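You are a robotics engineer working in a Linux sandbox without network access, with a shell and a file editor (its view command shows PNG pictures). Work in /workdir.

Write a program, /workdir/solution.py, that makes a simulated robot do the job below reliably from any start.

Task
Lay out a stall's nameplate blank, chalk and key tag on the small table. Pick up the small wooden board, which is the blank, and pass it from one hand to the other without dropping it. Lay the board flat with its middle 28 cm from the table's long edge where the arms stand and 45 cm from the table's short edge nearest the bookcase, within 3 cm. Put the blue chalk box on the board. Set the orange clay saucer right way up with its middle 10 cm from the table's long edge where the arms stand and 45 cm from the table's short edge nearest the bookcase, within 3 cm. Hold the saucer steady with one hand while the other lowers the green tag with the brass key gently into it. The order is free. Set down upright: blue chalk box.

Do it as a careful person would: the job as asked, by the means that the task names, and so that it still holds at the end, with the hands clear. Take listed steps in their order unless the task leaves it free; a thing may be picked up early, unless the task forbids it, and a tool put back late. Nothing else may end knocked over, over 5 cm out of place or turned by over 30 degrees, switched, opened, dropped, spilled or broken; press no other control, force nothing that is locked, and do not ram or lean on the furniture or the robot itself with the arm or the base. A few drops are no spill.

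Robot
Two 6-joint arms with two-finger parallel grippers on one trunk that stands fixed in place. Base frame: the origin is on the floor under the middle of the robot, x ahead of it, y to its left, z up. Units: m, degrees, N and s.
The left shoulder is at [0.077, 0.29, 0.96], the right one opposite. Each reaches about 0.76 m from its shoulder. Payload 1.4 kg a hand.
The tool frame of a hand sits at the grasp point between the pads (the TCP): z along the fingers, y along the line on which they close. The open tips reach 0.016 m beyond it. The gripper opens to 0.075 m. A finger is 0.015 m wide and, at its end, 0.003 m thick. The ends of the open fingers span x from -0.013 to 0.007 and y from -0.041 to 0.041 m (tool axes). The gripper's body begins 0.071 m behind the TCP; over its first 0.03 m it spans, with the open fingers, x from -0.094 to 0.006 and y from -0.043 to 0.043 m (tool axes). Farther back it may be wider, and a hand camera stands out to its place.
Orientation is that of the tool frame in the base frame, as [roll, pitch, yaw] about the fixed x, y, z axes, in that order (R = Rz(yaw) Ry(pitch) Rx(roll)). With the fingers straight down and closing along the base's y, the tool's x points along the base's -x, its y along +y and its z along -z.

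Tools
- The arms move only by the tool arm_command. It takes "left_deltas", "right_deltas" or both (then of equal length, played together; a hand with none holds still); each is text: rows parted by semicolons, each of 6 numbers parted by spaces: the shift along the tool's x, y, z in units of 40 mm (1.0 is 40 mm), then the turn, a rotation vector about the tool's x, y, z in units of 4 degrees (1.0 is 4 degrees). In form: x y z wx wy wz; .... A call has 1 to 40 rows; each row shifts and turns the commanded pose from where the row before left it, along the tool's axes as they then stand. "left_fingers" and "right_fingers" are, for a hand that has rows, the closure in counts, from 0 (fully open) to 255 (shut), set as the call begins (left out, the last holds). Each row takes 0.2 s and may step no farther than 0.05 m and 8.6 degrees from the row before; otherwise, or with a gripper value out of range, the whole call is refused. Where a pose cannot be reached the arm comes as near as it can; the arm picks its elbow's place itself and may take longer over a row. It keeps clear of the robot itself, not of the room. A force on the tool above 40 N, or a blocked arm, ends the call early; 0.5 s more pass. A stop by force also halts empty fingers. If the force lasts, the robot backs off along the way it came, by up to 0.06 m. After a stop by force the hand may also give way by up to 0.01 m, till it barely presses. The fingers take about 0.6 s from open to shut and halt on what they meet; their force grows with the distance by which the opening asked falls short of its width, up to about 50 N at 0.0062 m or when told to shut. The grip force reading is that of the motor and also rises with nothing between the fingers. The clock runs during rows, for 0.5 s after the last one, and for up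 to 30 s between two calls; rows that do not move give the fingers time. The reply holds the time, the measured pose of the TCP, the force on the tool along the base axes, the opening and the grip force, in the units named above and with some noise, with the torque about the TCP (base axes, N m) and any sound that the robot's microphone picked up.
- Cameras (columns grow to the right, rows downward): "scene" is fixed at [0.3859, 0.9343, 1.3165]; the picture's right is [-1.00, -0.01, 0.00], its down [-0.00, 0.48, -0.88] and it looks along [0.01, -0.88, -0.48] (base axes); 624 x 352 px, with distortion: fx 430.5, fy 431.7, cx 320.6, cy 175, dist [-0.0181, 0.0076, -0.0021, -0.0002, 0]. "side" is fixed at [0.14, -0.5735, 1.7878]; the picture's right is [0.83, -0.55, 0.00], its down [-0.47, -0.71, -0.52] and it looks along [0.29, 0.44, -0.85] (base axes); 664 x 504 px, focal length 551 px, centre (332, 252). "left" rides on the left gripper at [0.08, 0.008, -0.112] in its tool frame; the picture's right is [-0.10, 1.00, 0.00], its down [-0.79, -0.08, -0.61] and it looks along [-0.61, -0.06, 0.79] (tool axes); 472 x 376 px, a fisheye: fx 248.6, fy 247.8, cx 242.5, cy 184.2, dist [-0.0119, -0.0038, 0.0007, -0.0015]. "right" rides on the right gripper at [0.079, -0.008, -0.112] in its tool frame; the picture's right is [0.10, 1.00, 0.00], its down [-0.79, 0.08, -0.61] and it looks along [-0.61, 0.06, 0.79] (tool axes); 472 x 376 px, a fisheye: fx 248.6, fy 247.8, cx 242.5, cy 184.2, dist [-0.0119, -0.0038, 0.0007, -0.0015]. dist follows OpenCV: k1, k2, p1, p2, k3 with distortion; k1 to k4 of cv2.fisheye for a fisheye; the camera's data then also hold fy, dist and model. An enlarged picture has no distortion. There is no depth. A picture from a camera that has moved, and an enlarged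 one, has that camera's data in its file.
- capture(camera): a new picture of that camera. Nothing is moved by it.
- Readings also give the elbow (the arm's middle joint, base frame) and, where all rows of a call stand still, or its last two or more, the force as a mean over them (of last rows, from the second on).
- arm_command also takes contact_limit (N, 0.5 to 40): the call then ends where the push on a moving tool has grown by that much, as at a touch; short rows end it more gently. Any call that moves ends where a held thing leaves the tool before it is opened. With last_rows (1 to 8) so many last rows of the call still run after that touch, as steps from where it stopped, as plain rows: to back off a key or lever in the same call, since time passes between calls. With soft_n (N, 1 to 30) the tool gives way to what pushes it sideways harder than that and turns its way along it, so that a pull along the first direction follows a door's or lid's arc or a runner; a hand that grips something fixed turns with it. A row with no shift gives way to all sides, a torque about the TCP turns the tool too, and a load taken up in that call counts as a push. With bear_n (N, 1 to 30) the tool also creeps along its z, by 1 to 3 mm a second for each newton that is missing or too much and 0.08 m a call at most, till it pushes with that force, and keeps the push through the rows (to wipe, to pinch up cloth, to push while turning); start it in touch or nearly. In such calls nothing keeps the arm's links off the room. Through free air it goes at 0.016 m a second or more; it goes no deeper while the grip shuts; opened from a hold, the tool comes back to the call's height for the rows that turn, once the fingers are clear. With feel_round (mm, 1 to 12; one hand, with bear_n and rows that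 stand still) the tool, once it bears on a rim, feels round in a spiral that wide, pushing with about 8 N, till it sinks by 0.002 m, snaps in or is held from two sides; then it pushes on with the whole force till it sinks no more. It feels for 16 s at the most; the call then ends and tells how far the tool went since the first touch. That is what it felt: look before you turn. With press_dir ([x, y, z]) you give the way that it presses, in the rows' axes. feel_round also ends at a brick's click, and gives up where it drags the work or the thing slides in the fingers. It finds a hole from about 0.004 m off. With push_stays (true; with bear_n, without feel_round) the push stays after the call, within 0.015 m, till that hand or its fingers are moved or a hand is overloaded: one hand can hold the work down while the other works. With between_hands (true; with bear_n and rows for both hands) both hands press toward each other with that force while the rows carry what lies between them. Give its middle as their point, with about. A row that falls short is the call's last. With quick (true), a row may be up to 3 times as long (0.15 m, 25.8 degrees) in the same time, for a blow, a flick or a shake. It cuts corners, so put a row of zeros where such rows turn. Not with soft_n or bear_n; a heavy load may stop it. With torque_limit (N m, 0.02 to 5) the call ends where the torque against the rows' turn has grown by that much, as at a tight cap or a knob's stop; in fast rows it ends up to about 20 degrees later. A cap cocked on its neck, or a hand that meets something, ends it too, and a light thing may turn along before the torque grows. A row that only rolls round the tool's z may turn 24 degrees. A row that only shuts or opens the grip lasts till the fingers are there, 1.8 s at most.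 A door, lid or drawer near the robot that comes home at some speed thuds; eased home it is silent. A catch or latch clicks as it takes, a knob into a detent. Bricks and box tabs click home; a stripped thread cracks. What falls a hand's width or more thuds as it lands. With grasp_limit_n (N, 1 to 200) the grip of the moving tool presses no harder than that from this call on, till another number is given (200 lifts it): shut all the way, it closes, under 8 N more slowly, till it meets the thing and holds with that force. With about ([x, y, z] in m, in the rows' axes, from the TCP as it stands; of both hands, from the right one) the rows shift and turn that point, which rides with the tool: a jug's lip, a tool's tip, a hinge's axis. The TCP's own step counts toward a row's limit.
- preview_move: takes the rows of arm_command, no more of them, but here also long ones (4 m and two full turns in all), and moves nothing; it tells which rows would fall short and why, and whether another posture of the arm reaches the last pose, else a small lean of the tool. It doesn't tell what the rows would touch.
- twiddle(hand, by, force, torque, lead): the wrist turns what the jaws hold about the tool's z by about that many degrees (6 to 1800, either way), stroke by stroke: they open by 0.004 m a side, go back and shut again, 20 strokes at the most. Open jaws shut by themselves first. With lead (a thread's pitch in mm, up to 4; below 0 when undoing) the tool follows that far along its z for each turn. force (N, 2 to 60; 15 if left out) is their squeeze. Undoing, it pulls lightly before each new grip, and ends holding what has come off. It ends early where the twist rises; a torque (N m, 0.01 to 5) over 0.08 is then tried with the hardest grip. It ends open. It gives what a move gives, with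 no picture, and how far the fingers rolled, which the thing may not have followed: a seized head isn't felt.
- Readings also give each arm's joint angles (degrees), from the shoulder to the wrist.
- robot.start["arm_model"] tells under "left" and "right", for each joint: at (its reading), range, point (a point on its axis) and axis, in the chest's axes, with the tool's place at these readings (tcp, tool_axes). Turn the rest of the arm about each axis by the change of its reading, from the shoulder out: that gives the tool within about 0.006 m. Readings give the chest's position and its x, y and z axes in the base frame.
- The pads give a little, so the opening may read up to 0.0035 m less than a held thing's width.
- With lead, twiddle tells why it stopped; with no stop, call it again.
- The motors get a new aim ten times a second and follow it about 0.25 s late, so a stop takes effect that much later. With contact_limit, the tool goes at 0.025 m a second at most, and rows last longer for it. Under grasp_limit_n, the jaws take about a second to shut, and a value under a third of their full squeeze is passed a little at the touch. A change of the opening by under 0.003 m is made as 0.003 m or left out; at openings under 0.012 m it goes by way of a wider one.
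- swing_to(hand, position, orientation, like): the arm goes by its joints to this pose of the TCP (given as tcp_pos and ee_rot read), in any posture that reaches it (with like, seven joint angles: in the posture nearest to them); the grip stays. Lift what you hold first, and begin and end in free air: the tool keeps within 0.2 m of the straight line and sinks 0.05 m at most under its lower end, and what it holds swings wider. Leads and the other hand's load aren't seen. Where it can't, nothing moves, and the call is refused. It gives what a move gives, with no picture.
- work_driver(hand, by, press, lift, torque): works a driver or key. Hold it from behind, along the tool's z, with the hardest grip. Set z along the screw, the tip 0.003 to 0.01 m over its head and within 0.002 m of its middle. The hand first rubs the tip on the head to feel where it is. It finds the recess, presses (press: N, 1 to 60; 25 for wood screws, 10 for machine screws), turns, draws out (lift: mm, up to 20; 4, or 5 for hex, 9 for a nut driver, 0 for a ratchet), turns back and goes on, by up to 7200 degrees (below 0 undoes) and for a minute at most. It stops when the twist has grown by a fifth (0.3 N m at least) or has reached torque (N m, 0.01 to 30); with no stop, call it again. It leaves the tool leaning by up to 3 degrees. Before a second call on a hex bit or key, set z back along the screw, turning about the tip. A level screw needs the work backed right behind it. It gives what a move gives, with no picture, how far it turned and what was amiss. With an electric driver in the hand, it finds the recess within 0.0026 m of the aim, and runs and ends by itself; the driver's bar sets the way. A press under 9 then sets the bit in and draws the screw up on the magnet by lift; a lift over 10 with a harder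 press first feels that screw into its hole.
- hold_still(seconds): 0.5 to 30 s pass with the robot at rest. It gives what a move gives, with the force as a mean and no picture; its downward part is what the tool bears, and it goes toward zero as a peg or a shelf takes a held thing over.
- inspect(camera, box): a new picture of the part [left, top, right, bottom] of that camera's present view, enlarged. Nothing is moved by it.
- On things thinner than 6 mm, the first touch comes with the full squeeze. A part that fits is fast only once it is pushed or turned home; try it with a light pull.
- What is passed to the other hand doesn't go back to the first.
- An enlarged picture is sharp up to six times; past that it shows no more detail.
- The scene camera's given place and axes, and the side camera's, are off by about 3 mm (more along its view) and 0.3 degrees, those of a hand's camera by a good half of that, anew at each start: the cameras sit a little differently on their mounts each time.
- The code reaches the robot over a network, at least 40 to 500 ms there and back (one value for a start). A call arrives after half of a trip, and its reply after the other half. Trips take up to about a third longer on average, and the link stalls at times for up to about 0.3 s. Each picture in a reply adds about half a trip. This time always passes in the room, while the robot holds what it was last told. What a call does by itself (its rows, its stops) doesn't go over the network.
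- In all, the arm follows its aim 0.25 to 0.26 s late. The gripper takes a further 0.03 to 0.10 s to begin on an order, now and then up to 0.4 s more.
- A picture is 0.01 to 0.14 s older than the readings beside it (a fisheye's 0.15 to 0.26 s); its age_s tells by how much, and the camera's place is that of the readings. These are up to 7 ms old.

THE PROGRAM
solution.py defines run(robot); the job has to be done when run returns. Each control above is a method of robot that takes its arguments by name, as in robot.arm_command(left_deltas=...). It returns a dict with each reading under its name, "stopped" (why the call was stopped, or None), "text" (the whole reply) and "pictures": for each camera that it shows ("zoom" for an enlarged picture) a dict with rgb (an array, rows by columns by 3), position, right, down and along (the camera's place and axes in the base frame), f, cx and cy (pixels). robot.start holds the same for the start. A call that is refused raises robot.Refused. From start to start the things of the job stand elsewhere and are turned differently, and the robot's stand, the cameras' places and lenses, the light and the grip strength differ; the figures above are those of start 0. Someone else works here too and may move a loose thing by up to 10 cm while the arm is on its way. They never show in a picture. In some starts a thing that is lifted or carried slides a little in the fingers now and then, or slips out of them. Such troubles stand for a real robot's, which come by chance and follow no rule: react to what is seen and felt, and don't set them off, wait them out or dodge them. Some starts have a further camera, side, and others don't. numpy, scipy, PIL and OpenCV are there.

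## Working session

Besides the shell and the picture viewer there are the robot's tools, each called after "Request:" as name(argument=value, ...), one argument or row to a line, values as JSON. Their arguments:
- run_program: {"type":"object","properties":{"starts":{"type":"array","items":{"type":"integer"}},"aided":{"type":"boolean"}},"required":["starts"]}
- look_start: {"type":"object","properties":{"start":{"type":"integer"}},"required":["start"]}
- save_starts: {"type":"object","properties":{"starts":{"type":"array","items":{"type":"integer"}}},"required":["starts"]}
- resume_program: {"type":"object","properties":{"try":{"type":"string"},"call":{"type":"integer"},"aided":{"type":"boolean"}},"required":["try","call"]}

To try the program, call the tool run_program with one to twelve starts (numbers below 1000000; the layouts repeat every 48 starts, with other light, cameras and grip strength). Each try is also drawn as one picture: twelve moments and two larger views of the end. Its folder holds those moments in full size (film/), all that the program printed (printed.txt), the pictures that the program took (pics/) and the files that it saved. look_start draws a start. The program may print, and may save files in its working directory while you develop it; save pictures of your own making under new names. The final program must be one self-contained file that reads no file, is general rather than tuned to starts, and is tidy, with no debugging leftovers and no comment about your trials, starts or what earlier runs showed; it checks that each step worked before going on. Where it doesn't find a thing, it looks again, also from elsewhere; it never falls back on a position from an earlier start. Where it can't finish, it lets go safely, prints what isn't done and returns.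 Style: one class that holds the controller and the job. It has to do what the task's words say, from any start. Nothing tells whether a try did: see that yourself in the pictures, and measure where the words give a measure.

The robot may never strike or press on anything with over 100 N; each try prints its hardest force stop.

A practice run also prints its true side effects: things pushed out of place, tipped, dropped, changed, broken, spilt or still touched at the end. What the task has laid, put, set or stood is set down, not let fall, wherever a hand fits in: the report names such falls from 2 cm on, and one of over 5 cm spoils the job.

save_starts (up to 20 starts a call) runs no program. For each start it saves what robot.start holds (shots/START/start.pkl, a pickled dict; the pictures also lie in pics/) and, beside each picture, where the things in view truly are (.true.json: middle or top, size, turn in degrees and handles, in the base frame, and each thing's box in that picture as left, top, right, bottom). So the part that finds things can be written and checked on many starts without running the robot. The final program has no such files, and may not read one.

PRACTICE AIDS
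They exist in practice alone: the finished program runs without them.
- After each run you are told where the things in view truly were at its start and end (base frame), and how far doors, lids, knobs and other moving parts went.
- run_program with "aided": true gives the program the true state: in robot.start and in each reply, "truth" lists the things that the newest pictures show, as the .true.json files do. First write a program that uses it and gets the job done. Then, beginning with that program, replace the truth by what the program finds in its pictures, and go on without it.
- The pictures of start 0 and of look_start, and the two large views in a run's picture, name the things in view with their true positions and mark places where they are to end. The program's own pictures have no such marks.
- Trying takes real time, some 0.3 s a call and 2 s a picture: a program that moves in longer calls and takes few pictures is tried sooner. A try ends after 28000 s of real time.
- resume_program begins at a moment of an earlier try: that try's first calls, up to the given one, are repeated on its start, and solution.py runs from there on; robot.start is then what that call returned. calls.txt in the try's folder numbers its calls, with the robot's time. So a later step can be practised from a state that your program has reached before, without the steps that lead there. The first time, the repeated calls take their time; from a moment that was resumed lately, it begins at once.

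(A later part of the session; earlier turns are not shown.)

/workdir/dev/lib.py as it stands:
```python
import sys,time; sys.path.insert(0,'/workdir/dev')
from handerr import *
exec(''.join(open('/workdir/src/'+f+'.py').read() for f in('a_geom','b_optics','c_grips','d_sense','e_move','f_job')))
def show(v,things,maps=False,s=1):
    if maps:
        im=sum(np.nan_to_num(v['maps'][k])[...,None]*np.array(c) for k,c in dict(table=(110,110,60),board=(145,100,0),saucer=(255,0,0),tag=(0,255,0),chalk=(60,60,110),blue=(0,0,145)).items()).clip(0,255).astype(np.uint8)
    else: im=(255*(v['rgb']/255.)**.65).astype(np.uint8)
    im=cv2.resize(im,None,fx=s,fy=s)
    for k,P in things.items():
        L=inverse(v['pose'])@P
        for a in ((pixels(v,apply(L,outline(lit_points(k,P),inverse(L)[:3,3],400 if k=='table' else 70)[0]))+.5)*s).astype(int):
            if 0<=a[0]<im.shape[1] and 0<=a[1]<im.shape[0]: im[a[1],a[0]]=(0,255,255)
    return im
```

```bash
cd /workdir; cat src/c_grips.py; cat src/e_move.py
```

```text
def thing_balls(kind):
    """A carried thing as balls in its own frame; the tag's ring and key hang down from its front."""
    if kind == "board":
        return np.stack(grid(np.linspace(-0.096, 0.096, 9), np.linspace(-0.055, 0.055, 5), [0], [0.007]), -1)
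    if kind == "chalk":
        return np.stack(grid(np.linspace(-0.043, 0.043, 5), [0], [0], [0.018]), -1)
    if kind == "saucer":
        return np.c_[body_points(kind)[::2] * [0.93, 0.93, 0.7], np.full(32, 0.005)]
    return np.array([(0, 0, 0, 0.022), (0.028, 0, -0.02, 0.014), (0.028, 0, -0.048, 0.014)])


def pinch(side, tilt):
    """Tool poses pointing down with the middle of the fingertips at the origin, leaning about the closing line."""
    return shift(z=0.01 * np.abs(np.sin(tilt))) @ turn(2, side) @ turn(1, np.pi + tilt) @ shift(0.003, 0, -0.016)


def grips(kind):
    """Ways to hold a thing: tool poses in its frame, and a cost for each."""
    if kind == "board":
        spots = [(0, s) for s in (-0.04, 0, 0.04)] + [(1, s) for s in (-0.08, -0.058, -0.035, 0, 0.035, 0.058, 0.08)]
        spot, end, skew, roll = grid(range(len(spots)), [0, np.pi], np.arange(-45, 46, 15) * DEG, [-1, 1])
        edge, along = np.array(spots)[spot].T
        half = BOARD[edge.astype(int)] / 2
        poses = (turn(2, end + edge * np.pi / 2) @ shift(0.013 - half, along) @ turn(2, skew)
                 @ frame(TOOL_AT_ZERO) @ turn(2, roll * np.pi / 2))
        middle = inverse(poses)[:, :3, 3]
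        keep = np.abs(middle[:, 0]) < 0.06
        return poses[keep], ((middle[:, 0] / 0.06) ** 2 + 4 * middle[:, 2] + 0.6 * skew ** 2)[keep]
    if kind == "saucer":
        side, tilt, skew = grid([-np.pi / 2, np.pi / 2], np.arange(-40, 41, 10) * DEG, [0, 20 * DEG])
        return (shift(0.0557, 0, 0.006) @ turn(1, SAUCER_FLARE + skew) @ shift(z=0.008 * skew - 0.01) @ pinch(side, tilt),
                1.5 * tilt ** 2 + 12 * skew)
    tilts = np.arange(-48, 49, 8) * DEG
    if kind == "chalk":
        side, tilt, along, skew = grid([0, np.pi], tilts, [-0.038, -0.018, 0, 0.018, 0.038], [-20 * DEG, 0, 20 * DEG])
        cost, plain = 1.2 * tilt ** 2 + (along / 0.025) ** 2 + 10 * np.abs(skew), (skew == 0) & (np.abs(along) < 0.02)
        fallen = [turn(0, quarter * np.pi / 2) @ shift(along, 0, CHALK[2 - quarter % 2] / 2 - 0.013) @ pinch(side, tilt)
                  for quarter in (1, 2, 3)]
        upright = shift(along, 0, 0.017 * np.abs(skew) - 0.004) @ pinch(side + skew, tilt)
        return np.concatenate([upright, *np.array(fallen)[:, plain]]), np.r_[cost, np.tile(cost[plain], 3)]
    side, tilt, skew = grid([0, np.pi], tilts, np.array([-40, -30, -18, 0, 18, 30, 40]) * DEG)
    return shift(z=-0.0065) @ pinch(side + skew, tilt), 2 * tilt ** 2 + 42 * np.abs(skew) ** 3


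def seated(kind, ways):
    """The grips after the closing fingers have turned a thing's walls flat against their pads."""
    wall = {"chalk": [0, 1, 0], "saucer": [np.cos(SAUCER_FLARE), 0, -np.sin(SAUCER_FLARE)]}.get(kind, [0, 0, 0])
    normal = np.array(wall) @ ways[..., :3, :3]
    ways = ways.copy()
    spin = Rotation.from_rotvec(np.cross([0, 1, 0], normal * np.round(normal[..., 1:2])))
    ways[..., :3, :3] = ways[..., :3, :3] @ spin.as_matrix()
    return ways

    # ---- Judging poses ----

    def clearance(self, hand, joints, opening, load=None, skip=(), other=None):
        """Room around an arm and its load (kind, pose in the tool). Fingers and load may come down to the table."""
        balls = self.balls(hand, joints, opening)
        height = balls[..., 2] - balls[..., 3] - TABLE_Z
        gap = np.minimum(np.delete(height, np.s_[14:36], -1).min(-1) * 1.5 + 0.004, height.min(-1) * 10 + 0.05)
        gap = np.minimum(gap, ball_gap(balls[..., 14:, :], balls[..., :9, :]) - 0.02)
        as_read = self.balls(hand, joints, opening, np.zeros(27))[..., 5:, :]
        to_stand = solid_distance(as_read[..., :3], self.solids()[0]) - as_read[..., 3]
        gap = np.minimum(gap, np.minimum(to_stand[..., :9].min(-1) - 0.015, to_stand.min(-1)))
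        if load:
            balls = np.concatenate([balls, carry_balls(self.true_frames(hand, joints)[3] @ load[1],
                                                       thing_balls(load[0]))], -2)
            skip = tuple(skip) + (load[0],)
        other = self.balls(OTHER[hand]) if other is None else other.copy()
        other[..., 3] += np.minimum(0.6 * other[..., 3], 0.016) + 0.005
        gap = np.minimum(gap, ball_gap(balls, other))
        for solid in self.solids(skip):
            gap = np.minimum(gap, (solid_distance(balls[..., 5:, :3], solid) - balls[..., 5:, 3]).min(-1))
        return gap

    def reach_cost(self, hand, tools):
        joints, slack = self.joints_for(hand, tools)
        shun = sum(np.exp(-(norm(joints - posture) / (30 * DEG)) ** 2) for posture in self.troubles[hand])
        return np.where(slack > 2, 1.5 * ramp(slack, 18, 2) ** 2 + shun ** 2, np.inf)

    def cost(self, hand, tools, opening, skip, other, start):
        """Add to start how awkward tool poses are: infinite if out of reach or in collision."""
        cost = start + self.reach_cost(hand, tools)
        fit = np.argwhere(np.isfinite(cost))
        for first in range(0, len(fit), 200):
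            batch = tuple(fit[first:first + 200].T)
            gap = self.clearance(hand, self.joints_for(hand, tools[batch])[0], opening, None, skip, other)
            cost[batch] += np.where(gap > 0.002, 1.5 * ramp(gap, 0.03, 0.002) ** 2 + 3 * ramp(gap, 0.007, 0.002), np.inf)
        return cost

    # ---- Moving ----

    def send(self, hand, aims, **options):
        """Command the arm through the joint aims, a row each; tells whether it ran to the end."""
        for first in range(0, len(aims), 40):
            part = aims[first:first + 40]
            poses = arm_frames(hand, np.vstack([self.aim[hand], part]))[3]
            steps = inverse(poses[:-1]) @ poses[1:]
            rows = np.c_[steps[:, :3, 3] / 0.04, Rotation.from_matrix(steps[:, :3, :3]).as_rotvec() / (4 * DEG)]
            options[hand + "_deltas"] = "; ".join(" ".join(f"{value:.5f}" for value in row) for row in rows)
            self.reading = self.robot.arm_command(**options)
            self.aim[hand] = part[-1]
            if self.reading["stopped"] or "would meet" in self.reading["text"]:
                self.aim[hand], self.lean[hand], self.trim[hand] = self.joints(hand), np.zeros(6), np.zeros(6)
                return False
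        return True

    def anchor(self, hand):
        """Rows count from the commanded pose, which a stop leaves in doubt: command the present pose outright."""
        self.aim[hand], self.lean[hand], self.trim[hand] = self.joints(hand), np.zeros(6), np.zeros(6)
        self.reading = self.robot.swing_to(hand=hand, position=self.reading[hand + "_tcp_pos"],
                                           orientation=self.reading[hand + "_ee_rot"],
                                           like=self.reading[hand + "_joint angles"])

    def sag(self, hand, joints, force=(0, 0, 0)):
        """How far the joints give under what the hand holds, or under the force that the empty hand exerts."""
        point = np.eye(4)
        if hand in self.held:
            point, force = self.held[hand][1], (0, 0, self.WEIGHT[self.held[hand][0]])
        work = (arm_frames(hand, joints + 1e-4 * np.eye(7, 6))[3] @ point)[:, :3, 3] @ force
        return (work[:6] - work[6]) / 1e-4 / self.STIFFNESS

    def follow(self, hand, path, speed, force=(0, 0, 0)):
        """Run along joint waypoints with a soft start and end, leading each joint by its friction and sag."""
        path = np.vstack([self.joints(hand), path])
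        tools = arm_frames(hand, path)[3]
        spin = Rotation.from_matrix((inverse(tools[:-1]) @ tools[1:])[:, :3, :3]).magnitude()
        spin = np.maximum(spin, np.abs(np.diff(path, axis=0)).max(1)) / (np.clip(40 * speed, 2.5, 6.5) * DEG)
        length = np.r_[0, np.cumsum(np.maximum(norm(np.diff(tools[:, :3, 3], axis=0)) / (0.2 * speed), spin) + 1e-9)]
        count = np.arange(int(length[-1]) + 3) + 0.5
        pace = np.cumsum(np.minimum(np.minimum(count, count[::-1]) / 2, 1))
        strain = self.aim[hand] - path[0] - self.DEAD_BAND * self.lean[hand]
        aims, last = [], path[0]
        for at, blend in zip(pace / pace[-1] * length[-1], ramp(count, -0.5, 2.5)):
            joints = np.array([np.interp(at, length, column) for column in path.T])
            self.lean[hand] = np.clip(self.lean[hand] + np.clip((joints - last) / (0.2 * DEG), -1, 1), -1, 1)
            lead = (1 - blend) * strain + blend * (self.sag(hand, joints, force) + self.trim[hand])
            aims.append(joints + self.DEAD_BAND * self.lean[hand] + lead)
            last = joints
        arrived = self.send(hand, np.array(aims))
        self.check_holds()
        if not arrived:
            raise RuntimeError(f"the {hand} arm was stopped: {self.reading['stopped'] or 'too near the robot itself'}")

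    def ease_off(self, hand):
        """Relax an arm whose hand bears down on something; tells if it did."""
        if self.reading[hand + "_force"][2] < 10:
            return False
        self.send(hand, np.linspace(self.aim[hand], self.joints(hand), 4)[1:3])
        self.trim[hand] = np.zeros(6)
        return True

    def settle(self, hand, pose, tolerance=0.002):
        """Work off what the soft joints have left of a move."""
        target = np.clip(self.joints_for(hand, pose)[0], JOINT_LOW, JOINT_HIGH)
        for last in (False, False, False, True):
            miss = between(self.read_tool(hand), arm_frames(hand, target)[3])
            if self.ease_off(hand) or last or (norm(miss[:3]) < tolerance and norm(miss[3:]) < 1.5 * DEG):
                return
            error = np.clip(target - self.joints(hand), -1.5 * DEG, 1.5 * DEG)
            lean = np.where(np.abs(error) > 0.1 * DEG, np.sign(error), self.lean[hand])
            step = 0.9 * error + 0.6 * self.DEAD_BAND * (lean - self.lean[hand])
            extra = self.aim[hand] + step - target - self.DEAD_BAND * lean - self.sag(hand, target)
            self.lean[hand], self.trim[hand] = lean, np.clip(extra / 2, -DEG, DEG)
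            self.send(hand, self.aim[hand] + np.outer([0.5, 1], step))
            self.check_holds()

    def slide(self, hand, pose, speed=0.06, force=(0, 0, 0)):
        """Move the tool straight to a pose nearby."""
        start = self.tool(hand)
        line = np.array([nudged(start, between(start, pose) * part) for part in np.linspace(0.125, 1, 8)])
        joints = self.joints_for(hand, line)[0]
        if joint_slack(joints).min() < -6:
            raise RuntimeError(f"a short move is out of the {hand} arm's reach")
        self.follow(hand, np.clip(joints, JOINT_LOW, JOINT_HIGH), speed, force)

    def route(self, hand, goal):
        """A clear joint path to the goal: direct, or by way of raised or random postures."""
        start, load = self.joints(hand), self.held.get(hand)

        def raised(joints, rise):
            lifted = arm_joints(hand, shift(z=rise) @ arm_frames(hand, joints)[3])
            return np.clip(lifted, JOINT_LOW + [0, 0, 0.15, 0.03, 0, 0], JOINT_HIGH - [0, 0, 0, 0.03, 0, 0])

        def room(path):
            gap = self.clearance(hand, path, self.width(hand), load)
            tools = self.true_frames(hand, path)[3]
            low = carry_balls(tools @ load[1], thing_balls(load[0])) if load else carry_balls(tools, hand_balls(OPEN))
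            return np.minimum(gap, (low[..., 2] - low[..., 3]).min(-1) - TABLE_Z + 0.005), tools

        ends, (first, final) = room(np.array([start, goal]))
        rises = (0, 0.04, 0.09, 0.16)
        vias = [(raised(start, a), raised(goal, b)) for a, b in itertools.product(rises, rises)]
        for _ in range(260):
            parts, up = np.sort(self.random.uniform(-0.3, 1.3, (2, 6)).clip(0, 1), 0), self.random.uniform(0, 0.22, 2)
            scatter = self.random.normal(0, self.random.uniform(0, 0.3), (2, 6))
            vias.append([raised(start + (goal - start) * p + s, rise) for p, s, rise in zip(parts, scatter, up)])
        best = (np.inf, None, np.inf)
        for tried, via in enumerate(vias):
            if tried in (1, 16, 70) and best[2] < 0.002:
                break
            stops = [start, *via, goal]
            path = np.vstack([np.linspace(a, b, int(np.abs(b - a) @ [30, 30, 22, 14, 12, 8] / 1.5) + 2)
                              for a, b in zip(stops, stops[1:])])
            path[1:-1] = ndimage.uniform_filter1d(path, 3, axis=0)[1:-1]
            gap, tools = room(path)
            need = np.minimum(0.03, np.minimum(*[end - 0.002 + 0.2 * norm(tools[:, :3, 3] - pose[:3, 3])
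                                                 for end, pose in zip(ends, (first, final))]))
            lack = max(np.max(need - gap), 0)
            effort = np.abs(np.diff(path, axis=0)).max(1).sum() + 4 * norm(np.diff(tools[:, :3, 3], axis=0)).sum()
            if effort + 400 * lack < best[0]:
                best = (effort + 400 * lack, path, lack)
        if best[2] > 0.018:
            raise RuntimeError(f"no clear way for the {hand} arm")
        return best[1]

    def travel(self, hand, goal):
        """Go through free air to a tool pose or to joint angles; an arm that ends far off is anchored anew."""
        if goal.shape == (4, 4):
            goal = self.joints_for(hand, goal)[0]
        if joint_slack(goal) < -6:
            raise RuntimeError(f"a pose is out of the {hand} arm's reach")
        goal = np.clip(goal, JOINT_LOW, JOINT_HIGH)
        for _ in range(2):
            if np.abs(goal - self.joints(hand)).max() > 1.5 * DEG:
                self.trim[hand] = self.trim[hand] * 0.6
                self.follow(hand, self.route(hand, goal)[1:], 0.12 if hand in self.held else 0.19)
            if np.abs(goal - self.joints(hand)).max() < 3 * DEG:
                return
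            self.anchor(hand)

    def rest(self, *hands):
        for hand in hands:
            if hand not in self.held:
                self.travel(hand, self.REST[hand])

    def jaws(self, hand, opening, rows=2, **options):
        """Set the opening; a stop on force halts the fingers, so they are then told again."""
        options[hand + "_fingers"] = int(round(255 * (1 - min(opening, OPEN) / OPEN)))
        if not any(self.send(hand, np.tile(self.aim[hand], (rows, 1)), **options) for _ in range(3)):
            raise RuntimeError(f"the {hand} fingers are blocked")

    def grips_something(self, hand, kind):
        least, most = self.THICKNESS[kind]
        return least < self.width(hand) < most

    def check_holds(self):
        for hand, (kind, _) in list(self.held.items()):
            if not self.grips_something(hand, kind):
                del self.held[hand], self.things[kind]
                raise RuntimeError(f"the {kind} slipped out of the {hand} hand")

    def close_on(self, hand, kind, grip, force):
        """Bring the fingers round a thing, guided by the hand's camera, and close them on it."""
        planned = self.pose(kind)
        self.jaws(hand, self.JAWS[kind], rows=1)
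        self.travel(hand, planned @ grip @ self.STANDOFF)
        for standoff in (self.STANDOFF, shift(z=-0.036), np.eye(4)):
            if standoff is not self.STANDOFF:
                self.slide(hand, self.pose(kind) @ grip @ standoff)
                self.settle(hand, self.pose(kind) @ grip @ standoff, 0.003)
            seen = self.look(hand, kind) or self.filled(kind, self.pose(kind), [self.latest]) > 0.85
            change = between(planned, self.pose(kind))
            if not seen or norm(change[:3]) > 0.02 or norm(change[3:]) > (35 if kind == "tag" else 15) * DEG:
                raise RuntimeError(f"the {kind} is not where it was")
        self.settle(hand, self.pose(kind) @ grip)
        if norm(between(self.tool(hand), self.pose(kind) @ grip)[:3]) > 0.012:
            raise RuntimeError(f"the {hand} hand did not get to the {kind}")
        self.jaws(hand, 0, rows=6, grasp_limit_n=force)
        if not self.grips_something(hand, kind):
            raise RuntimeError(f"the {hand} hand did not get hold of the {kind}")

    def pick_up(self, hand, kind, grip):
        self.close_on(hand, kind, grip, self.SQUEEZE[kind])
        self.held[hand] = (kind, inverse(seated(kind, grip)))
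        if kind == "chalk" and abs(np.abs(self.held[hand][1][1, :3]) @ CHALK - self.width(hand)) > 0.005:
            self.chalk_in_doubt = True
        self.slide(hand, shift(z=self.HOVER[kind]) @ self.tool(hand))
        self.look(hand, kind)

    def let_go(self, hand, opening):
        """Open the fingers and draw them back along their length."""
        if hand in self.held:
            kind = self.held[hand][0]
            self.things[kind] = self.pose(kind)
            del self.held[hand]
        self.jaws(hand, opening, rows=3)
        self.trim[hand] = np.zeros(6)
        self.slide(hand, self.tool(hand) @ self.STANDOFF)

    def set_down(self, hand, target, onto=None):
        """Carry the held thing over a target pose, look at what is to carry it, lower it till it stands and let go."""
        kind = self.held[hand][0]
        self.travel(hand, shift(z=self.HOVER[kind]) @ target @ inverse(self.held[hand][1]))
        self.look(hand, kind)
        if onto:
            before = self.pose(onto)
            if not self.look(hand, onto, self.latest) and self.filled(onto, before, [self.latest]) < 0.5:
                raise RuntimeError(f"the {onto} is not where it was")
            target = shift(*between(before, self.pose(onto))[:2]) @ target
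        tools = target @ (self.LOWERING if kind == "tag" else shift(z=[0.01, -0.004])) @ inverse(self.held[hand][1])
        self.slide(hand, tools[0])
        self.settle(hand, tools[0])
        for tool in tools[1:]:
            self.slide(hand, tool, 0.022)
        self.ease_off(hand)
        self.let_go(hand, self.width(hand) + (0.011 if kind == "tag" else 0.022 if target[2, 2] > 0.95 else 0.007))
```

```bash
cd /workdir; cat src/f_job.py
```

```text
    # ---- Planning ----

    def room_at(self, kind, poses, skip=()):
        """Distance from a thing at each of the poses to the other things."""
        balls = carry_balls(poses, thing_balls(kind))
        return np.min([(solid_distance(balls[..., :3], solid) - balls[..., 3]).min(-1)
                       for solid in self.solids((kind, *skip))], 0)

    def take_cost(self, hand, kind, tools, skip=(), other=None, start=0.0):
        """Cost of approaching, gripping and lifting with the tool at these poses."""
        cost = start + self.reach_cost(hand, shift(z=self.HOVER[kind]) @ tools) / 3
        cost = self.cost(hand, tools @ self.STANDOFF, self.JAWS[kind], (kind, *skip), other, 2 * cost) / 2
        cost = self.cost(hand, tools, self.JAWS[kind], (kind, *skip), other, cost)
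        return self.cost(hand, tools @ shift(z=-0.028), self.JAWS[kind], (kind, *skip), other, 9 * cost) / 9

    def plan_carry(self, kind, targets, penalty=0.0, skip=(), onto=None, hands=None, other=None, limit=np.inf):
        """The cheapest (cost, hand, source pose, grip, target) that brings a thing to one of the targets."""
        best = (np.inf,)
        holder, pose = self.holder(kind), self.pose(kind)
        sources = pose @ turn(2, np.arange(24 if kind == "saucer" else 1) * 15 * DEG)
        under = (*skip, "saucer", "board") if self.ground(kind, pose[:3, 3]) > TABLE_Z else skip
        ways, start = (inverse(self.held[holder][1])[None], np.zeros(1)) if holder else grips(kind)
        penalty = penalty + np.zeros(len(targets))
        hopeful, useful = penalty + start.min() < limit, start + penalty.min() < limit
        if not hopeful.any():
            return best
        targets, penalty, ways, start = targets[hopeful], penalty[hopeful], ways[useful], start[useful]
        for hand in [holder] if holder else hands or self.free_hands():
            partner = self.idle_balls(OTHER[hand]) if other is None else other
            take = start[None] if holder else self.take_cost(hand, kind, sources[:, None] @ ways, under, partner, start)
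            cost = self.take_cost(hand, kind, targets[:, None] @ seated(kind, ways), (*skip, onto), partner,
                                  take.min(0) + penalty[:, None])
            for stage in self.LOWERING[:3:2] if kind == "tag" else ():
                cost = self.cost(hand, targets[:, None] @ stage @ ways, TAG[1], (kind, onto, *skip), partner,
                                 3 * cost) / 3
            target, way = np.unravel_index(cost.argmin(), cost.shape)
            if cost.min() < best[0]:
                best = (cost.min(), hand, sources[take[:, way].argmin()], ways[way], targets[target])
        return best

    def laying(self, flat, grip):
        """Tool poses that lay the board: far edge on the table, near edge on the lowered finger, finger drawn out."""
        way = np.arctan2(grip[1, 2], grip[0, 2])
        edge = int(round(way / (np.pi / 2)))
        hinge = turn(2, edge * np.pi / 2) @ shift(BOARD[edge % 2] / 2, 0, -BOARD[2] / 2)
        local = inverse(hinge) @ grip
        touch = hinge @ turn(1, np.arcsin(0.05 / max(0.071 - local[0, 3], 0.12))) @ local
        tip = (grip @ shift(-0.003, 0, 0.013))[:3, 3]
        up = np.sign(grip[2, 1])
        under = shift(tip[0], tip[1], 0.001 - BOARD[2] / 2) @ turn(2, way)
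        ramped = (turn(1, 26 * DEG) @ frame(TOOL_AT_ZERO) @ turn(2, up * np.pi / 2)
                  @ shift(0.003, up * (self.LAYING_JAWS / 2 + 0.003), -0.016))
        return flat @ touch, flat @ under @ ramped, flat @ under @ shift(-0.045, 0, 0.003) @ ramped

    def flat_poses(self, offsets):
        """Poses of the board lying on the table, its middle off the goal by these amounts either way."""
        x, y, yaw = grid(offsets, offsets, np.arange(24) * 15 * DEG)
        return self.goal("board") @ shift(x, y) @ turn(2, yaw)

    def laying_costs(self, hand, ways, flats, skip):
        """The cost of laying the board to each of the poses from each of the grips."""
        balls = carry_balls(flats, thing_balls("board"))
        beside = (solid_distance(balls[..., :3], self.shapes("saucer", self.goal("saucer"))[0]) - balls[..., 3]).min(-1)
        room, local = self.room_at("board", flats, skip), inverse(self.goal("board")) @ flats
        miss = norm(local[:, :2, 3])
        cost = np.where(room > 0.004, 3 * ramp(room, 0.025, 0.004) ** 2 + 1.5 * ramp(beside, 0.05, 0.0) ** 2, np.inf)
        cost = cost + 0.6 * np.abs(np.sin(2 * heading(local))) ** 0.5 + np.minimum(200 * miss, 3 + 30 * miss)
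        touch, under, out = np.moveaxis([self.laying(flats, grip) for grip in ways], 1, 0)
        partner = self.balls(OTHER[hand], self.REST[OTHER[hand]])
        cost = 2 * cost + self.reach_cost(hand, shift(z=0.04) @ touch) / 2 + self.reach_cost(hand, out) / 2
        for tools, opening in ((touch, BOARD[2]), (under, self.LAYING_JAWS), (out, self.LAYING_JAWS)):
            cost = self.cost(hand, tools, opening, ("board", *skip), partner, cost)
        return cost / 2

    def plan_laying(self, skip):
        """The cheapest (cost, hand, pose of the board): at the goal, or else as near to it as there is room."""
        hand, best = self.holder("board"), (np.inf,)
        for offsets in ([-0.008, 0, 0.008], np.linspace(-0.12, 0.12, 9)):
            flats = self.flat_poses(offsets)
            cost = self.laying_costs(hand, inverse(self.held[hand][1])[None], flats, skip)[0]
            if cost.min() < best[0]:
                best = (cost.min(), hand, flats[cost.argmin()])
            if best[0] < 6:
                break
        return best

    def plan_push(self, skip):
        """The cheapest (cost, hand, tool's pose on the board, board's pose after) to slide the lying board."""
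        along, side, tilt = grid([-0.05, 0, 0.05], np.arange(12) * 30 * DEG, np.arange(-40, 41, 10) * DEG)
        touch = shift(along, 0, BOARD[2] / 2) @ pinch(side, tilt)
        board, parts, spins = self.pose("board"), np.linspace(0, 1, 5)[:, None], np.arange(-45, 46, 15) * DEG
        x, y = between(board, self.goal("board"))[:2]
        steps = shift(x * parts, y * parts) @ board @ turn(2, spins * parts)
        start = np.where(self.room_at("board", steps[1:], skip).min(0) > 0.005, 3 * np.abs(spins), np.inf)
        best = (np.inf,)
        for hand in self.free_hands():
            cost = self.take_cost(hand, "board", steps[:, :, None] @ touch, skip, self.idle_balls(OTHER[hand]),
                                  start[:, None] + tilt ** 2 + 20 * np.abs(along)).max(0)
            spin, way = np.unravel_index(cost.argmin(), cost.shape)
            if cost.min() < best[0]:
                best = (cost.min(), hand, touch[way], steps[-1, spin])
        return best

    def plan_pass(self, skip):
        """The cheapest (cost, giver, giver's grip, board's pose at the pass, receiver's grip)."""
        ways, awkward = grips("board")
        x, y, z, yaw = grid([0.38, 0.44, 0.5, 0.56], np.arange(-3, 4) * 0.06, [0.9, 0.96], np.arange(18) * 20 * DEG)
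        meetings = shift(x, y, z) @ turn(2, yaw)
        detour = 2 * norm(meetings[:, :3, 3] - self.goal("board")[:3, 3])
        holder, best = self.holder("board"), (np.inf,)
        for giver in [holder] if holder else HANDS:
            taker = OTHER[giver]
            if holder:
                firsts, first_cost = inverse(self.held[holder][1])[None], np.zeros(1)
            else:
                firsts = ways
                first_cost = self.take_cost(giver, "board", self.pose("board") @ ways, skip,
                                            self.idle_balls(taker), awkward)
            if first_cost.min() > best[0] or np.isinf(first_cost.min()):
                continue
            lays = np.sort(self.laying_costs(taker, ways, self.flat_poses([0]), skip), axis=1)
            second_cost = awkward + 0.6 * lays[:, 0] + 0.4 * np.minimum(lays[:, 1], lays[:, 0] + 5)
            ones, twos = np.argsort(first_cost)[:14], np.argsort(second_cost)[:60]
            give = first_cost[ones, None] + self.reach_cost(giver, meetings @ firsts[ones, None]) + detour
            tools = meetings @ ways[twos, None]
            take = second_cost[twos, None] + self.reach_cost(taker, tools) + self.reach_cost(taker, tools @ self.STANDOFF)
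            apart = ball_gap(carry_balls(firsts[ones, None], hand_balls(OPEN)), carry_balls(ways[twos], hand_balls(OPEN)))
            total = give[:, None] + take + np.where(apart > 0.03, 2 * ramp(apart, 0.06, 0.03), np.inf)[..., None]
            for pair in np.argsort(total.min(-1), axis=None)[:40]:
                i, j = np.unravel_index(pair, apart.shape)
                if total[i, j].min() >= best[0]:
                    break
                spots = np.argsort(total[i, j])[:6]
                first, second = meetings[spots] @ firsts[ones[i]], meetings[spots] @ ways[twos[j]]
                giving, taking = self.joints_for(giver, first)[0], self.joints_for(taker, second)[0]
                gap = np.minimum(self.clearance(giver, giving, OPEN, None, ("board",), self.balls(taker, taking, OPEN)),
                                 self.clearance(taker, taking, OPEN, None, ("board",), self.balls(giver, giving, OPEN)))
                cost = total[i, j, spots] + np.where(gap > 0.01, 2 * ramp(gap, 0.035, 0.01), np.inf)
                if cost.min() < best[0]:
                    best = (cost.min(), giver, firsts[ones[i]], meetings[spots[cost.argmin()]], ways[twos[j]])
        return best

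    def plan_tag(self, skip):
        """The cheapest (cost, hand, tag's grip, tag's target, saucer's pose, steadying grip)."""
        turned = self.pose("saucer") @ turn(2, np.arange(24) * 15 * DEG)
        targets = turned @ shift(-0.014, 0.01, SAUCER_FLOOR + (TAG[2] - SAUCER_HEIGHT) / 2)
        ways, awkward = grips("saucer")
        awkward[norm((ways - seated("saucer", ways))[:, :3, 1]) > 0.01] = np.inf
        best = (np.inf,)
        for hand in [self.holder("tag")] if self.holder("tag") else HANDS:
            helper = OTHER[hand]
            alone = self.plan_carry("tag", targets, 0, skip, "saucer", [hand], None, best[0])[0]
            tools = turned[:, None] @ ways
            steady = self.take_cost(helper, "saucer", tools, (*skip, "tag"), self.balls(hand, self.REST[hand]), awkward)
            for index in np.argsort(steady, axis=None)[:60]:
                i, j = np.unravel_index(index, steady.shape)
                if steady[i, j] + alone >= best[0] - 0.3:
                    break
                arm = self.balls(helper, self.joints_for(helper, tools[i, j])[0], 0.005)
                plan = self.plan_carry("tag", targets, steady[i, j], skip, "saucer", [hand], arm, best[0])
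                if plan[0] < best[0]:
                    best = (plan[0], hand, plan[3], plan[4], turned[i], ways[j])
        return best

    # ---- The job ----

    def carry(self, kind, plan, onto=None):
        """Carry out a plan of plan_carry."""
        _, hand, source, grip, target = plan
        self.rest(OTHER[hand])
        if not self.holder(kind):
            self.things[kind] = source
            self.pick_up(hand, kind, grip)
        self.set_down(hand, target, onto)

    def put_aside(self, kind):
        """Take a thing to a free spot away from the goals and from the board; tells if there was a way.

        A fallen chalk box is set on an edge there, so far over that it sinks onto its next face toward upright.
        """
        holder, roll = self.holder(kind), 0.0
        if kind == "chalk":
            up = -self.held[holder][1][2] if holder else self.pose(kind)[2]
            quarters = round(np.arctan2(up[1], up[2]) / (np.pi / 2))
            roll = (90 * quarters - 64 * np.sign(quarters)) * DEG
        x, y, yaw = grid(np.arange(-0.23, 0.2, 0.05), np.arange(-0.37, 0.38, 0.053), np.arange(8) * np.pi / 4)
        spots = self.things["table"] @ shift(x, y) @ turn(2, yaw) @ rolled(kind, roll)
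        busy = [self.goal("board"), self.goal("saucer"), self.things.get("board", self.goal("board"))]
        away = np.min([norm(spots[:, :2, 3] - pose[:2, 3]) for pose in busy], 0)
        room = self.room_at(kind, spots)
        above = shift(z=0.1) @ spots @ pinch(np.array([[0], [np.pi]]), 0)
        penalty = np.min([self.reach_cost(hand, above) for hand in HANDS], (0, 1), initial=4)
        penalty = penalty + 6 * ramp(away, 0.3, 0.19) + 2 * ramp(room, 0.1, 0.03)
        penalty = np.where((room > 0.03) & (away > 0.19), penalty, np.inf)
        for limit in (3, np.inf):
            plan = self.plan_carry(kind, spots, penalty, limit=limit)
            if plan[0] < limit:
                break
        if np.isfinite(plan[0]):
            self.chalk_in_doubt |= roll != 0
            self.carry(kind, plan)
        return np.isfinite(plan[0])

    def unhindered(self, kind, planner, loose):
        """The planner's best plan for a thing; None if a thing had to be put aside first, for room or a new grip."""
        plan = planner(())
        loose = {name for name in loose if name in self.things}
        if plan[0] > 6 and loose:
            least = planner(loose)[0]
            costs = {name: planner(loose - {name})[0] for name in loose if least + 4 < plan[0]}
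            if any(self.put_aside(name) for name in sorted(costs) if costs[name] >= min(least + 2, max(costs.values()))):
                return None
        if np.isfinite(plan[0]):
            return plan
        if kind != "board" and self.put_aside(kind):
            return None
        raise RuntimeError(f"found no way to move the {kind}")

    def pass_board(self):
        """Take the board off its stand and pass it to the other hand."""
        if not self.holder("board"):
            tools = self.pose("board") @ grips("board")[0]
            while (len(self.handle_ways) > 6
                   and np.isfinite([self.take_cost(hand, "board", tools, SMALL_THINGS) for hand in HANDS]).sum() < 3):
                self.handle_ways = self.handle_ways[:-1]
            plan = self.unhindered("board", self.plan_pass, SMALL_THINGS)
            if plan is None:
                return
            self.rest(OTHER[plan[1]])
            self.pick_up(plan[1], "board", plan[2])
        plan = self.plan_pass(())
        if np.isinf(plan[0]):
            raise RuntimeError("found no way to pass the board")
        _, giver, first, meeting, second = plan
        taker = OTHER[giver]
        self.travel(giver, meeting @ first)
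        self.look(giver, "board")
        self.close_on(taker, "board", second, self.SQUEEZE["board"])
        self.held = {taker: ("board", inverse(second))}
        self.passed = True
        self.let_go(giver, self.JAWS["board"])
        self.rest(giver)
        self.look(taker, "board")

    def lay_board(self):
        """Rest the board's far edge on the table, lower the near edge on a finger, and draw the finger out."""
        plan = self.unhindered("board", self.plan_laying, SMALL_THINGS)
        if plan is None:
            return
        _, hand, flat = plan
        self.travel(hand, shift(z=0.04) @ self.laying(flat, inverse(self.held[hand][1]))[0])
        self.look(hand, "board")
        touch, under, out = self.laying(flat, inverse(self.held[hand][1]))
        self.slide(hand, shift(z=0.008) @ touch)
        self.settle(hand, shift(z=0.008) @ touch)
        self.slide(hand, shift(z=-0.002) @ touch, 0.02)
        del self.held[hand]
        self.things["board"] = flat
        self.jaws(hand, self.LAYING_JAWS)
        self.trim[hand] = np.zeros(6)
        self.slide(hand, under, 0.03)
        self.slide(hand, out, 0.04)
        self.slide(hand, shift(z=0.04) @ out)

    def push_board(self):
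        """Slide the lying board to its goal under the lightly pressed tips of the open fingers."""
        plan = self.unhindered("board", self.plan_push, SMALL_THINGS)
        if plan is None:
            return
        _, hand, touch, after = plan
        self.rest(OTHER[hand])
        self.jaws(hand, self.JAWS["board"], rows=1)
        self.travel(hand, self.pose("board") @ touch @ self.STANDOFF)
        if not self.look(hand, "board"):
            raise RuntimeError("the board is not where it was")
        before, press = self.pose("board"), np.array([0, 0, -6.0])
        way = between(before, after)[:3]
        self.slide(hand, shift(z=0.006) @ before @ touch)
        self.settle(hand, shift(z=0.006) @ before @ touch)
        self.slide(hand, before @ touch, 0.02, press)
        self.things["board"] = after
        self.slide(hand, after @ touch, 0.03, press + 4 * way / max(norm(way), 0.01))
        self.slide(hand, self.tool(hand))
        self.slide(hand, shift(z=0.03) @ self.tool(hand))

    def plan_chalk(self, skip):
        x, y, yaw = grid([-0.03, 0, 0.03], [-0.02, 0, 0.02], np.arange(24) * 15 * DEG)
        local = shift(x, y, (BOARD[2] + CHALK[2]) / 2) @ turn(2, yaw)
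        margin = (BOARD[:2] / 2 - np.abs(apply(local, body_points("chalk"))[..., :2])).min((1, 2))
        penalty = np.where(margin > 0, 1.5 * ramp(margin, 0.035, 0) ** 2 + 8 * np.hypot(x, y), np.inf)
        return self.plan_carry("chalk", self.pose("board") @ local, penalty, skip, "board")

    def plan_saucer(self, skip):
        targets = self.goal("saucer") @ turn(2, np.arange(24) * 15 * DEG)
        penalty = np.where(self.room_at("saucer", targets, skip) > 0.002, 0, np.inf)
        return self.plan_carry("saucer", targets, penalty, skip)

    def examine_chalk(self):
        """Look down on a chalk box that may have tumbled, to tell which of its faces is up."""
        side, tilt, back = grid(np.arange(12) * 30 * DEG, np.arange(-48, 49, 12) * DEG, [0.09, 0.13])
        middle = self.pose("chalk")[:3, 3]
        tools = shift(*middle) @ pinch(side, tilt) @ shift(z=-back)
        cost = np.array([self.cost(hand, tools, self.width(hand), (), self.idle_balls(OTHER[hand]),
                                   10 * back + 20 * norm((tools @ self.mount[hand])[:, :2, 3] - middle[:2]))
                         for hand in HANDS])
        if np.isfinite(cost.min()):
            arm, way = np.unravel_index(cost.argmin(), cost.shape)
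            self.travel(HANDS[arm], tools[way])
            self.look(HANDS[arm])
            self.things["chalk"] = self.chalk_stance(self.latest)
        self.chalk_in_doubt = False

    def place_chalk(self):
        plan = self.unhindered("chalk", self.plan_chalk, ("tag", "saucer"))
        if plan:
            self.carry("chalk", plan, "board")

    def place_saucer(self):
        plan = self.unhindered("saucer", self.plan_saucer, ("tag", "chalk"))
        if plan:
            self.carry("saucer", plan)

    def place_tag(self):
        """One hand takes the tag; the other pinches the saucer's rim while key, ring and tag are laid into it."""
        self.tag_lowered = False
        plan = self.unhindered("tag", self.plan_tag, ())
        if plan is None:
            return
        if not self.holder("tag"):
            self.pick_up(plan[1], "tag", plan[2])
            fresh = self.plan_tag(())
            plan = fresh if np.isfinite(fresh[0]) else plan
        _, hand, _, target, saucer, steady = plan
        helper = OTHER[hand]
        self.things["saucer"] = saucer
        arriving = self.balls(helper, self.joints_for(helper, saucer @ steady @ shift(z=[0, -0.06]))[0]).reshape(-1, 4)
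        if ball_gap(self.balls(hand), arriving) < 0.08:
            self.travel(hand, self.REST[hand])
        self.close_on(helper, "saucer", steady, 12)
        self.set_down(hand, self.pose("saucer") @ inverse(saucer) @ target, "saucer")
        self.tag_lowered = self.grips_something(helper, "saucer")
        self.rest(hand)
        self.let_go(helper, self.JAWS["saucer"])

    def undone(self):
        """The parts of the job that the latest pictures do not show as done: (thing, step that does it, words)."""
        def offset(kind, origin):
            if origin is None or kind not in self.things or self.holder(kind):
                return np.full(3, np.inf)
            return np.abs((inverse(origin) @ self.things[kind])[:3, 3])

        upright = "chalk" in self.things and self.things["chalk"][2, 2] > 0.9
        checks = [
            (self.passed, "board", self.pass_board, "the board is not passed from hand to hand"),
            (norm(offset("board", self.goal("board"))) < 0.02, "board",
             self.lay_board if self.holder("board") else self.push_board, "the board does not lie in its place"),
            (not self.chalk_in_doubt or self.holder("chalk"), "chalk",
             self.examine_chalk, "the chalk box is not seen to be upright"),
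            (upright and (offset("chalk", self.things.get("board")) < [0.07, 0.04, 0.03]).all(), "chalk",
             self.place_chalk, "the chalk box does not stand on the board"),
            (norm(offset("saucer", self.goal("saucer"))) < (0.024 if self.tag_lowered else 0.016), "saucer",
             self.place_saucer, "the saucer does not stand in its place"),
            (self.tag_lowered and norm(offset("tag", self.things.get("saucer"))) < 0.04, "tag",
             self.place_tag, "the tag is not lowered into the saucer"),
        ]
        return [check[1:] for check in checks if not check[0]]

    def ready(self, kind):
        """Whether a thing can be dealt with now: it is found, and what is to carry it lies on the table."""
        carrier = {"chalk": "board", "tag": "saucer"}.get(kind, "table")
        return kind in self.things and carrier in self.things and self.things[carrier][2, 3] < TABLE_Z + 0.025

    def look_around(self):
        """Survey the table; while a thing is missing, look again with the hands in other places."""
        self.survey()
        for change in ([35, 0, 0, 0, 0, 0], [-35, 0, 0, 0, 0, 0], [0, 35, -40, -10, 0, 0], [0, -15, 10, -20, 0, 0]):
            if all(kind in self.things for kind in self.JAWS):
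                return
            for hand in self.free_hands()[::-1 if change[0] < 0 else 1]:
                self.attempt(self.travel, hand, self.REST[hand] + np.array(change) * DEG)
            self.survey()

    def attempt(self, step, *arguments):
        try:
            step(*arguments)
        except (RuntimeError, ValueError, LookupError, self.robot.Refused) as setback:
            print("Setback:", setback)
            return False
        return True

    def recover(self):
        """After a setback: see what the hands still hold, free the empty ones and bring them out of the way."""
        self.reading = self.robot.hold_still(seconds=1)
        self.attempt(self.check_holds)
        for hand in sorted(HANDS, key=lambda hand: -self.tool(hand)[2, 3]):
            if np.abs(self.joints(hand) - self.REST[hand]).max() < 8 * DEG:
                continue
            self.troubles[hand].append(self.joints(hand))
            if hand not in self.held:
                self.attempt(self.let_go, hand, self.width(hand) + 0.02 * (self.reading[hand + "_finger_force"] > 5))
                self.attempt(self.rest, hand)
            elif self.tool(hand)[2, 3] < TABLE_Z + 0.08:
                self.attempt(self.slide, hand, shift(z=0.05) @ self.tool(hand))
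            self.attempt(self.anchor, hand)

    def empty_hands(self):
        """Set down whatever is held."""
        for kind, _ in list(self.held.values()):
            if kind == "board":
                self.lay_board()
            elif not self.put_aside(kind):
                raise RuntimeError(f"found no room to put the {kind} down")

    def work(self):
        pictures = self.robot.start["pictures"]
        if not self.find_table(pictures):
            self.attempt(self.rest, *HANDS)
            pictures = {camera: self.robot.capture(camera=camera)["pictures"][camera] for camera in pictures}
            if not self.find_table(pictures):
                print("Not done: nothing, since the table was not found")
                return
        self.survey(pictures)
        tries = collections.Counter()
        for _ in range(30):
            if not self.attempt(self.rest, *HANDS):
                self.recover()
            self.attempt(self.look_around)
            steps = [(kind, step) for kind, step, _ in self.undone() if self.ready(kind) and tries[step] < 7]
            if not steps:
                break
            kind, step = steps[0]
            tries[step] += 1
            if not self.attempt(step if self.holder(kind) or not self.held else self.empty_hands):
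                self.recover()
        for _ in range(3):
            if not self.attempt(self.empty_hands):
                self.recover()
        self.attempt(self.rest, *HANDS)
        for _, _, words in self.undone():
            print("Not done:", words)


def run(robot):
    StallRobot(robot).work()
```

```bash
cd /workdir; diff -r /tmp/src_walls src; ls dev; cat dev/vistest.py; cat dev/debug.py
```

```text
diff -r /tmp/src_walls/a_geom.py src/a_geom.py
14a15
> BOXES = ("table", "chalk")
diff -r /tmp/src_walls/b_optics.py src/b_optics.py
84,86c84,91
< def outline(kind, eye, count):
<     """Points on a thing's silhouette seen from eye (both in its own frame), and points just ahead along it."""
<     points = body_points(kind)
---
> def lit_points(kind, pose):
>     """The part of a thing that keeps its colour in any light: of the chalk box, only the upper face."""
>     points, axis = body_points(kind), np.argmax(np.abs(pose[2, :3]))
>     return points[points[:, axis] * pose[2, axis] > 0] if kind == "chalk" else points
> 
> 
> def outline(points, eye, count):
>     """Points on the silhouette of the points' hull as seen from eye, and points just ahead along it."""
88c93,94
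<     along = np.array([0, 0, -1.0]) if kind == "table" else along / norm(along)
---
>     along = along if len(points) > 4 else along * (np.ptp(points, axis=0) == 0)
>     along = along / norm(along)
130c136
<     fall = np.nan_to_num(inside - spans[..., -window:].mean(-1) * (0.7 if kind == "table" and reach < 10 else 1))
---
>     fall = np.nan_to_num(inside - spans[..., -window:].mean(-1) * (0.7 if kind in BOXES and reach < 10 else 1))
159c165
<             points, ahead = outline(kind, eye, 240 if kind == "table" else 80)
---
>             points, ahead = outline(lit_points(kind, view["pose"] @ pose), eye, 240 if kind == "table" else 80)
164c170
<             if reach > 10 and kind in ("table", "chalk"):
---
>             if reach > 10 and kind in BOXES:
diff -r /tmp/src_walls/d_sense.py src/d_sense.py
229c229,230
<         inner = apply(pose, np.vstack([body_points(kind) * s for s in (0.2, 0.45, 0.7)]))
---
>         points = apply(pose, lit_points(kind, pose))
>         inner = np.vstack([s * points + (1 - s) * points.mean(0) for s in (0.2, 0.45, 0.7)])
all.txt
cam.py
col.py
collect.py
colplot.py
data.py
debug.py
ed.py
faces.py
fault.py
feas.py
fitw.py
guard.py
handerr.py
handerr2.py
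handshow.py
hcollect.py
hd.py
hd2.py
herr.pkl
kin.py
lib.py
looks.py
looks0.py
lookshow.py
low.py
m.png
m2.png
mock.py
mock0.py
mont.py
noside.py
ovs.py
replay.py
replay0.py
resume.py
stance.py
stance0.py
stance2.py
t1.py
t2.py
t_anchor.py
track.py
vistest.py
vshow.py
from lib import *
StallRobot.close_ups=lambda s,p,r: [s.develop(c,s.robot.start['pictures'][c]) for c in s.fixed]
noside=int(sys.argv[2]); E={}
for n in eval(sys.argv[1]):
    S,T=load(n); P=poses(T)
    if noside: del S['pictures']['side']
    class R: start=S
    t=time.time(); b=StallRobot(R); ok=b.find_table(S['pictures']); V=b.survey(S['pictures'])
    P['mug']=shift(z=-.053)@P['board']; out=''; bad=not ok
    for k in P:
        if k not in b.things: out+=f' {k} MISSING'; bad=1; continue
        e=between(P[k],b.things[k] if k=='table' else P['table']@inverse(b.things['table'])@b.things[k])*U; a=(e[5]+90)%180-90 if k not in('saucer','mug') else 0
        sc=b.match(k,b.things[k],V)[1] if k!='table' else 0; E.setdefault(k,[]).append((norm(e[:3]),abs(a),sc*100))
        out+=f' {k[:3]} {norm(e[:3]):.0f}/{a:.0f}/{sc:.2f}'; bad|=norm(e[:3])>14 or (abs(a)>8 and k!='tag')
    if bad: print(n,out,len(b.handle_ways),round(time.time()-t,1),flush=True)
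for k in E: print(k,np.percentile(E[k],[0,10,50,90,100],axis=0).T.round(1).tolist())


# ===== development only =====
import time as _time, pickle as _pickle, signal as _signal, os as _os, threading as _th
np.set_printoptions(precision=1,suppress=True,linewidth=220)
_U=np.r_[[1000]*3,[1/DEG]*3]
_N={'side table top':'table','small wooden board':'board','blue chalk box':'chalk','clay saucer':'saucer','green key fob':'tag','mug':'mug'}
import builtins as _b
_LOG=None; _STATES=[]
def print(*a,**k):
    t=' '.join(str(x) for x in a)
    if _LOG: _LOG.write(t+'\n'); _LOG.flush()
    if not _LOG or t.startswith(('Setback','Not done','REFUSED','WATCH','real time','EVENT')): _b.print(t[:230] if _LOG else t)
class _Stop(BaseException): pass
class _Tap:
    def __init__(s,r): s.r=r; s.start=r.start; s.Refused=r.Refused; s.n=0; s.log=[]; s.t=0; s.truth={}; s.t0=_time.time(); s.note(r.start)
    def note(s,o):
        for t in o.get('truth') or []:
            if t['name'] in _N: s.truth[_N[t['name']]]=t
    def __getattr__(s,k):
        def f(**a):
            s.n+=1
            try: o=getattr(s.r,k)(**a)
            except s.Refused as e: print('REFUSED',k,e); raise
            s.t=o.get('time',s.t); s.note(o); s.log.append((k,a,o))
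            x={q:v for q,v in o.items() if q not in('text','time','pictures','truth','stops so far') and not q.startswith(('stopped in','left_','right_','chest','left joints','right joints')) and v is not None and str(v) not in ('','[]','False')}
            if x: print('EVENT #%d'%s.n,x)
            return o
        return f
def _p(T): return '%s yaw %.0f tilt %.0f'%((T[:3,3]*1000).round().astype(int),heading(T)/DEG,np.arccos(np.clip(T[2,2],-1,1))/DEG)
def _wrap(name,after):
    f=getattr(StallRobot,name)
    def g(s,*a,**k):
        if _time.time()-s.robot.t0>_LIMIT: raise _Stop()
        t=_time.time()
        if name in('look','survey') and _LOG: _STATES.append((name,s.robot.n,[x for x in a if isinstance(x,str)],_pickle.dumps({q:v for q,v in s.__dict__.items() if q not in('robot','latest','reading')}),{q:v for q,v in s.reading.items() if q!='pictures'}))
        if after is None: print('[#%d %.0fs]'%(s.robot.n,s.robot.t),name,*[x for x in a if isinstance(x,str)],flush=True)
        o=f(s,*a,**k)
        if after: after(s,o,_time.time()-t,*a,**k)
        return o
    setattr(StallRobot,name,g)
def _tr(s,k):
    t=s.robot.truth.get(k)
    return ' TRUE %s yaw %s tilt %s'%(t.get('centre',t.get('top')),t.get('yaw'),t.get('tilt')) if t else ''
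def _near(k,T):
    W=grips(k)[0]; return W[np.argmin(norm((T@W)[:,:3,3])/.05+norm((T@W-np.eye(4))[:,:3,:3].reshape(-1,9)))]
def _look(s,o,dt,hand,target=None,*a,**k):
    print('   #%d look'%s.robot.n,hand,target,o,'err',between(s.read_tool(hand),s.tool(hand))*_U,'w %.1f'%(s.width(hand)*1000),(_p(s.pose(target))+_tr(s,target)) if target in s.things else '',('inhand '+str(between(np.eye(4),s.held[hand][1]@_near(target,s.held[hand][1]))*_U)) if s.holder(target)==hand else '')
    if hasattr(s,'latest') and 'rgb' in s.latest: _save(s,s.latest)
def _save(s,v):
    im=(255*(v['rgb']/255.)**.7).astype(np.uint8)
    for k in s.things:
        L=inverse(v['pose'])@s.pose(k)
        for a in (pixels(v,apply(L,outline(lit_points(k,s.pose(k)),inverse(L)[:3,3],400 if k=='table' else 90)[0]))+.5).astype(int):
            if 0<=a[0]<im.shape[1] and 0<=a[1]<im.shape[0]: im[a[1],a[0]]=(0,255,255)
    cv2.putText(im,'#%d %s'%(s.robot.n,v['camera']),(5,im.shape[0]-8),0,.6,(255,255,0),2)
    if _LOG: cv2.imwrite('ov_%03d_%s.jpg'%(s.robot.n,v['camera']),im[...,::-1],[1,92])
def _survey(s,o,dt,*a,**k):
    print('   #%d survey %.0fs'%(s.robot.n,dt),'; '.join(k+' '+_p(s.pose(k))+_er(s,k) for k in s.things),'handle',len(s.handle_ways))
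    for v in o or []: _save(s,v)
def _er(s,k):
    t=s.robot.truth.get(k)
    return ' e%.0f'%(1000*norm(s.pose(k)[:3,3]-t.get('centre',t.get('top')))) if t else ''
def _plan(s,o,dt,*a,**k): print('   plan %.2f %s skip %s (%.1fs)'%(o[0],o[1] if len(o)>1 else '',a,dt))
def _settle(s,o,dt,hand,pose,*a,**k):
    e=between(pose,s.tool(hand))*_U
    if norm(e[:3])>3: print('   #%d settle left over'%s.robot.n,e,s.reading.get(hand+'_force'))
def _jaws(s,o,dt,hand,opening,*a,**k):
    if opening==0: print('   #%d shut'%s.robot.n,hand,s.width(hand),s.reading.get(hand+'_finger_force'),s.reading.get(hand+'_force'),(s.joints(hand)/DEG).round())
_LIMIT=1500
for _n in('pass_board','lay_board','place_chalk','place_saucer','place_tag','close_on','set_down','let_go','put_aside','recover','push_board','examine_chalk'):
    if hasattr(StallRobot,_n): _wrap(_n,None)
for _n in('plan_pass','plan_laying','plan_push','plan_chalk','plan_saucer','plan_tag'): _wrap(_n,_plan)
_wrap('chalk_stance',lambda s,o,dt,v:print('EVENT stance roll %.0f'%(np.arctan2(o[2,1],o[2,2])/DEG),_p(o),_tr(s,'chalk'))); _wrap('look',_look); _wrap('survey',_survey); _wrap('settle',_settle); _wrap('jaws',_jaws); _wrap('send',lambda *a,**k:0); _wrap('clearance',lambda *a,**k:0)
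def run(robot):
    global _LOG; _LOG=open('log.txt','w')
    dog=_th.Timer(_LIMIT+120,lambda:_os._exit(3)); dog.daemon=True; dog.start()
    tap=_Tap(robot)
    if _NOSIDE: tap.start=dict(tap.start,pictures={c:p for c,p in tap.start['pictures'].items() if c!='side'})
    try: _main(tap)
    except _Stop: print('WATCHDOG')
    finally:
        dog.cancel(); print('real time %.0f cpu %.0f'%(_time.time()-tap.t0,_time.process_time())); _pickle.dump((tap.start,tap.log),open('log.pkl','wb')); _pickle.dump(_STATES,open('states.pkl','wb'))
def _main(tap):
    s=StallRobot(tap); s.work()
    for v in s.close_ups((s.things['table']@shift(-.13))[:3,3],.12): cv2.imwrite('end_%s.jpg'%v['camera'],(255*(v['rgb'][...,::-1]/255.)**.7).astype(np.uint8))
_NOSIDE=False
```

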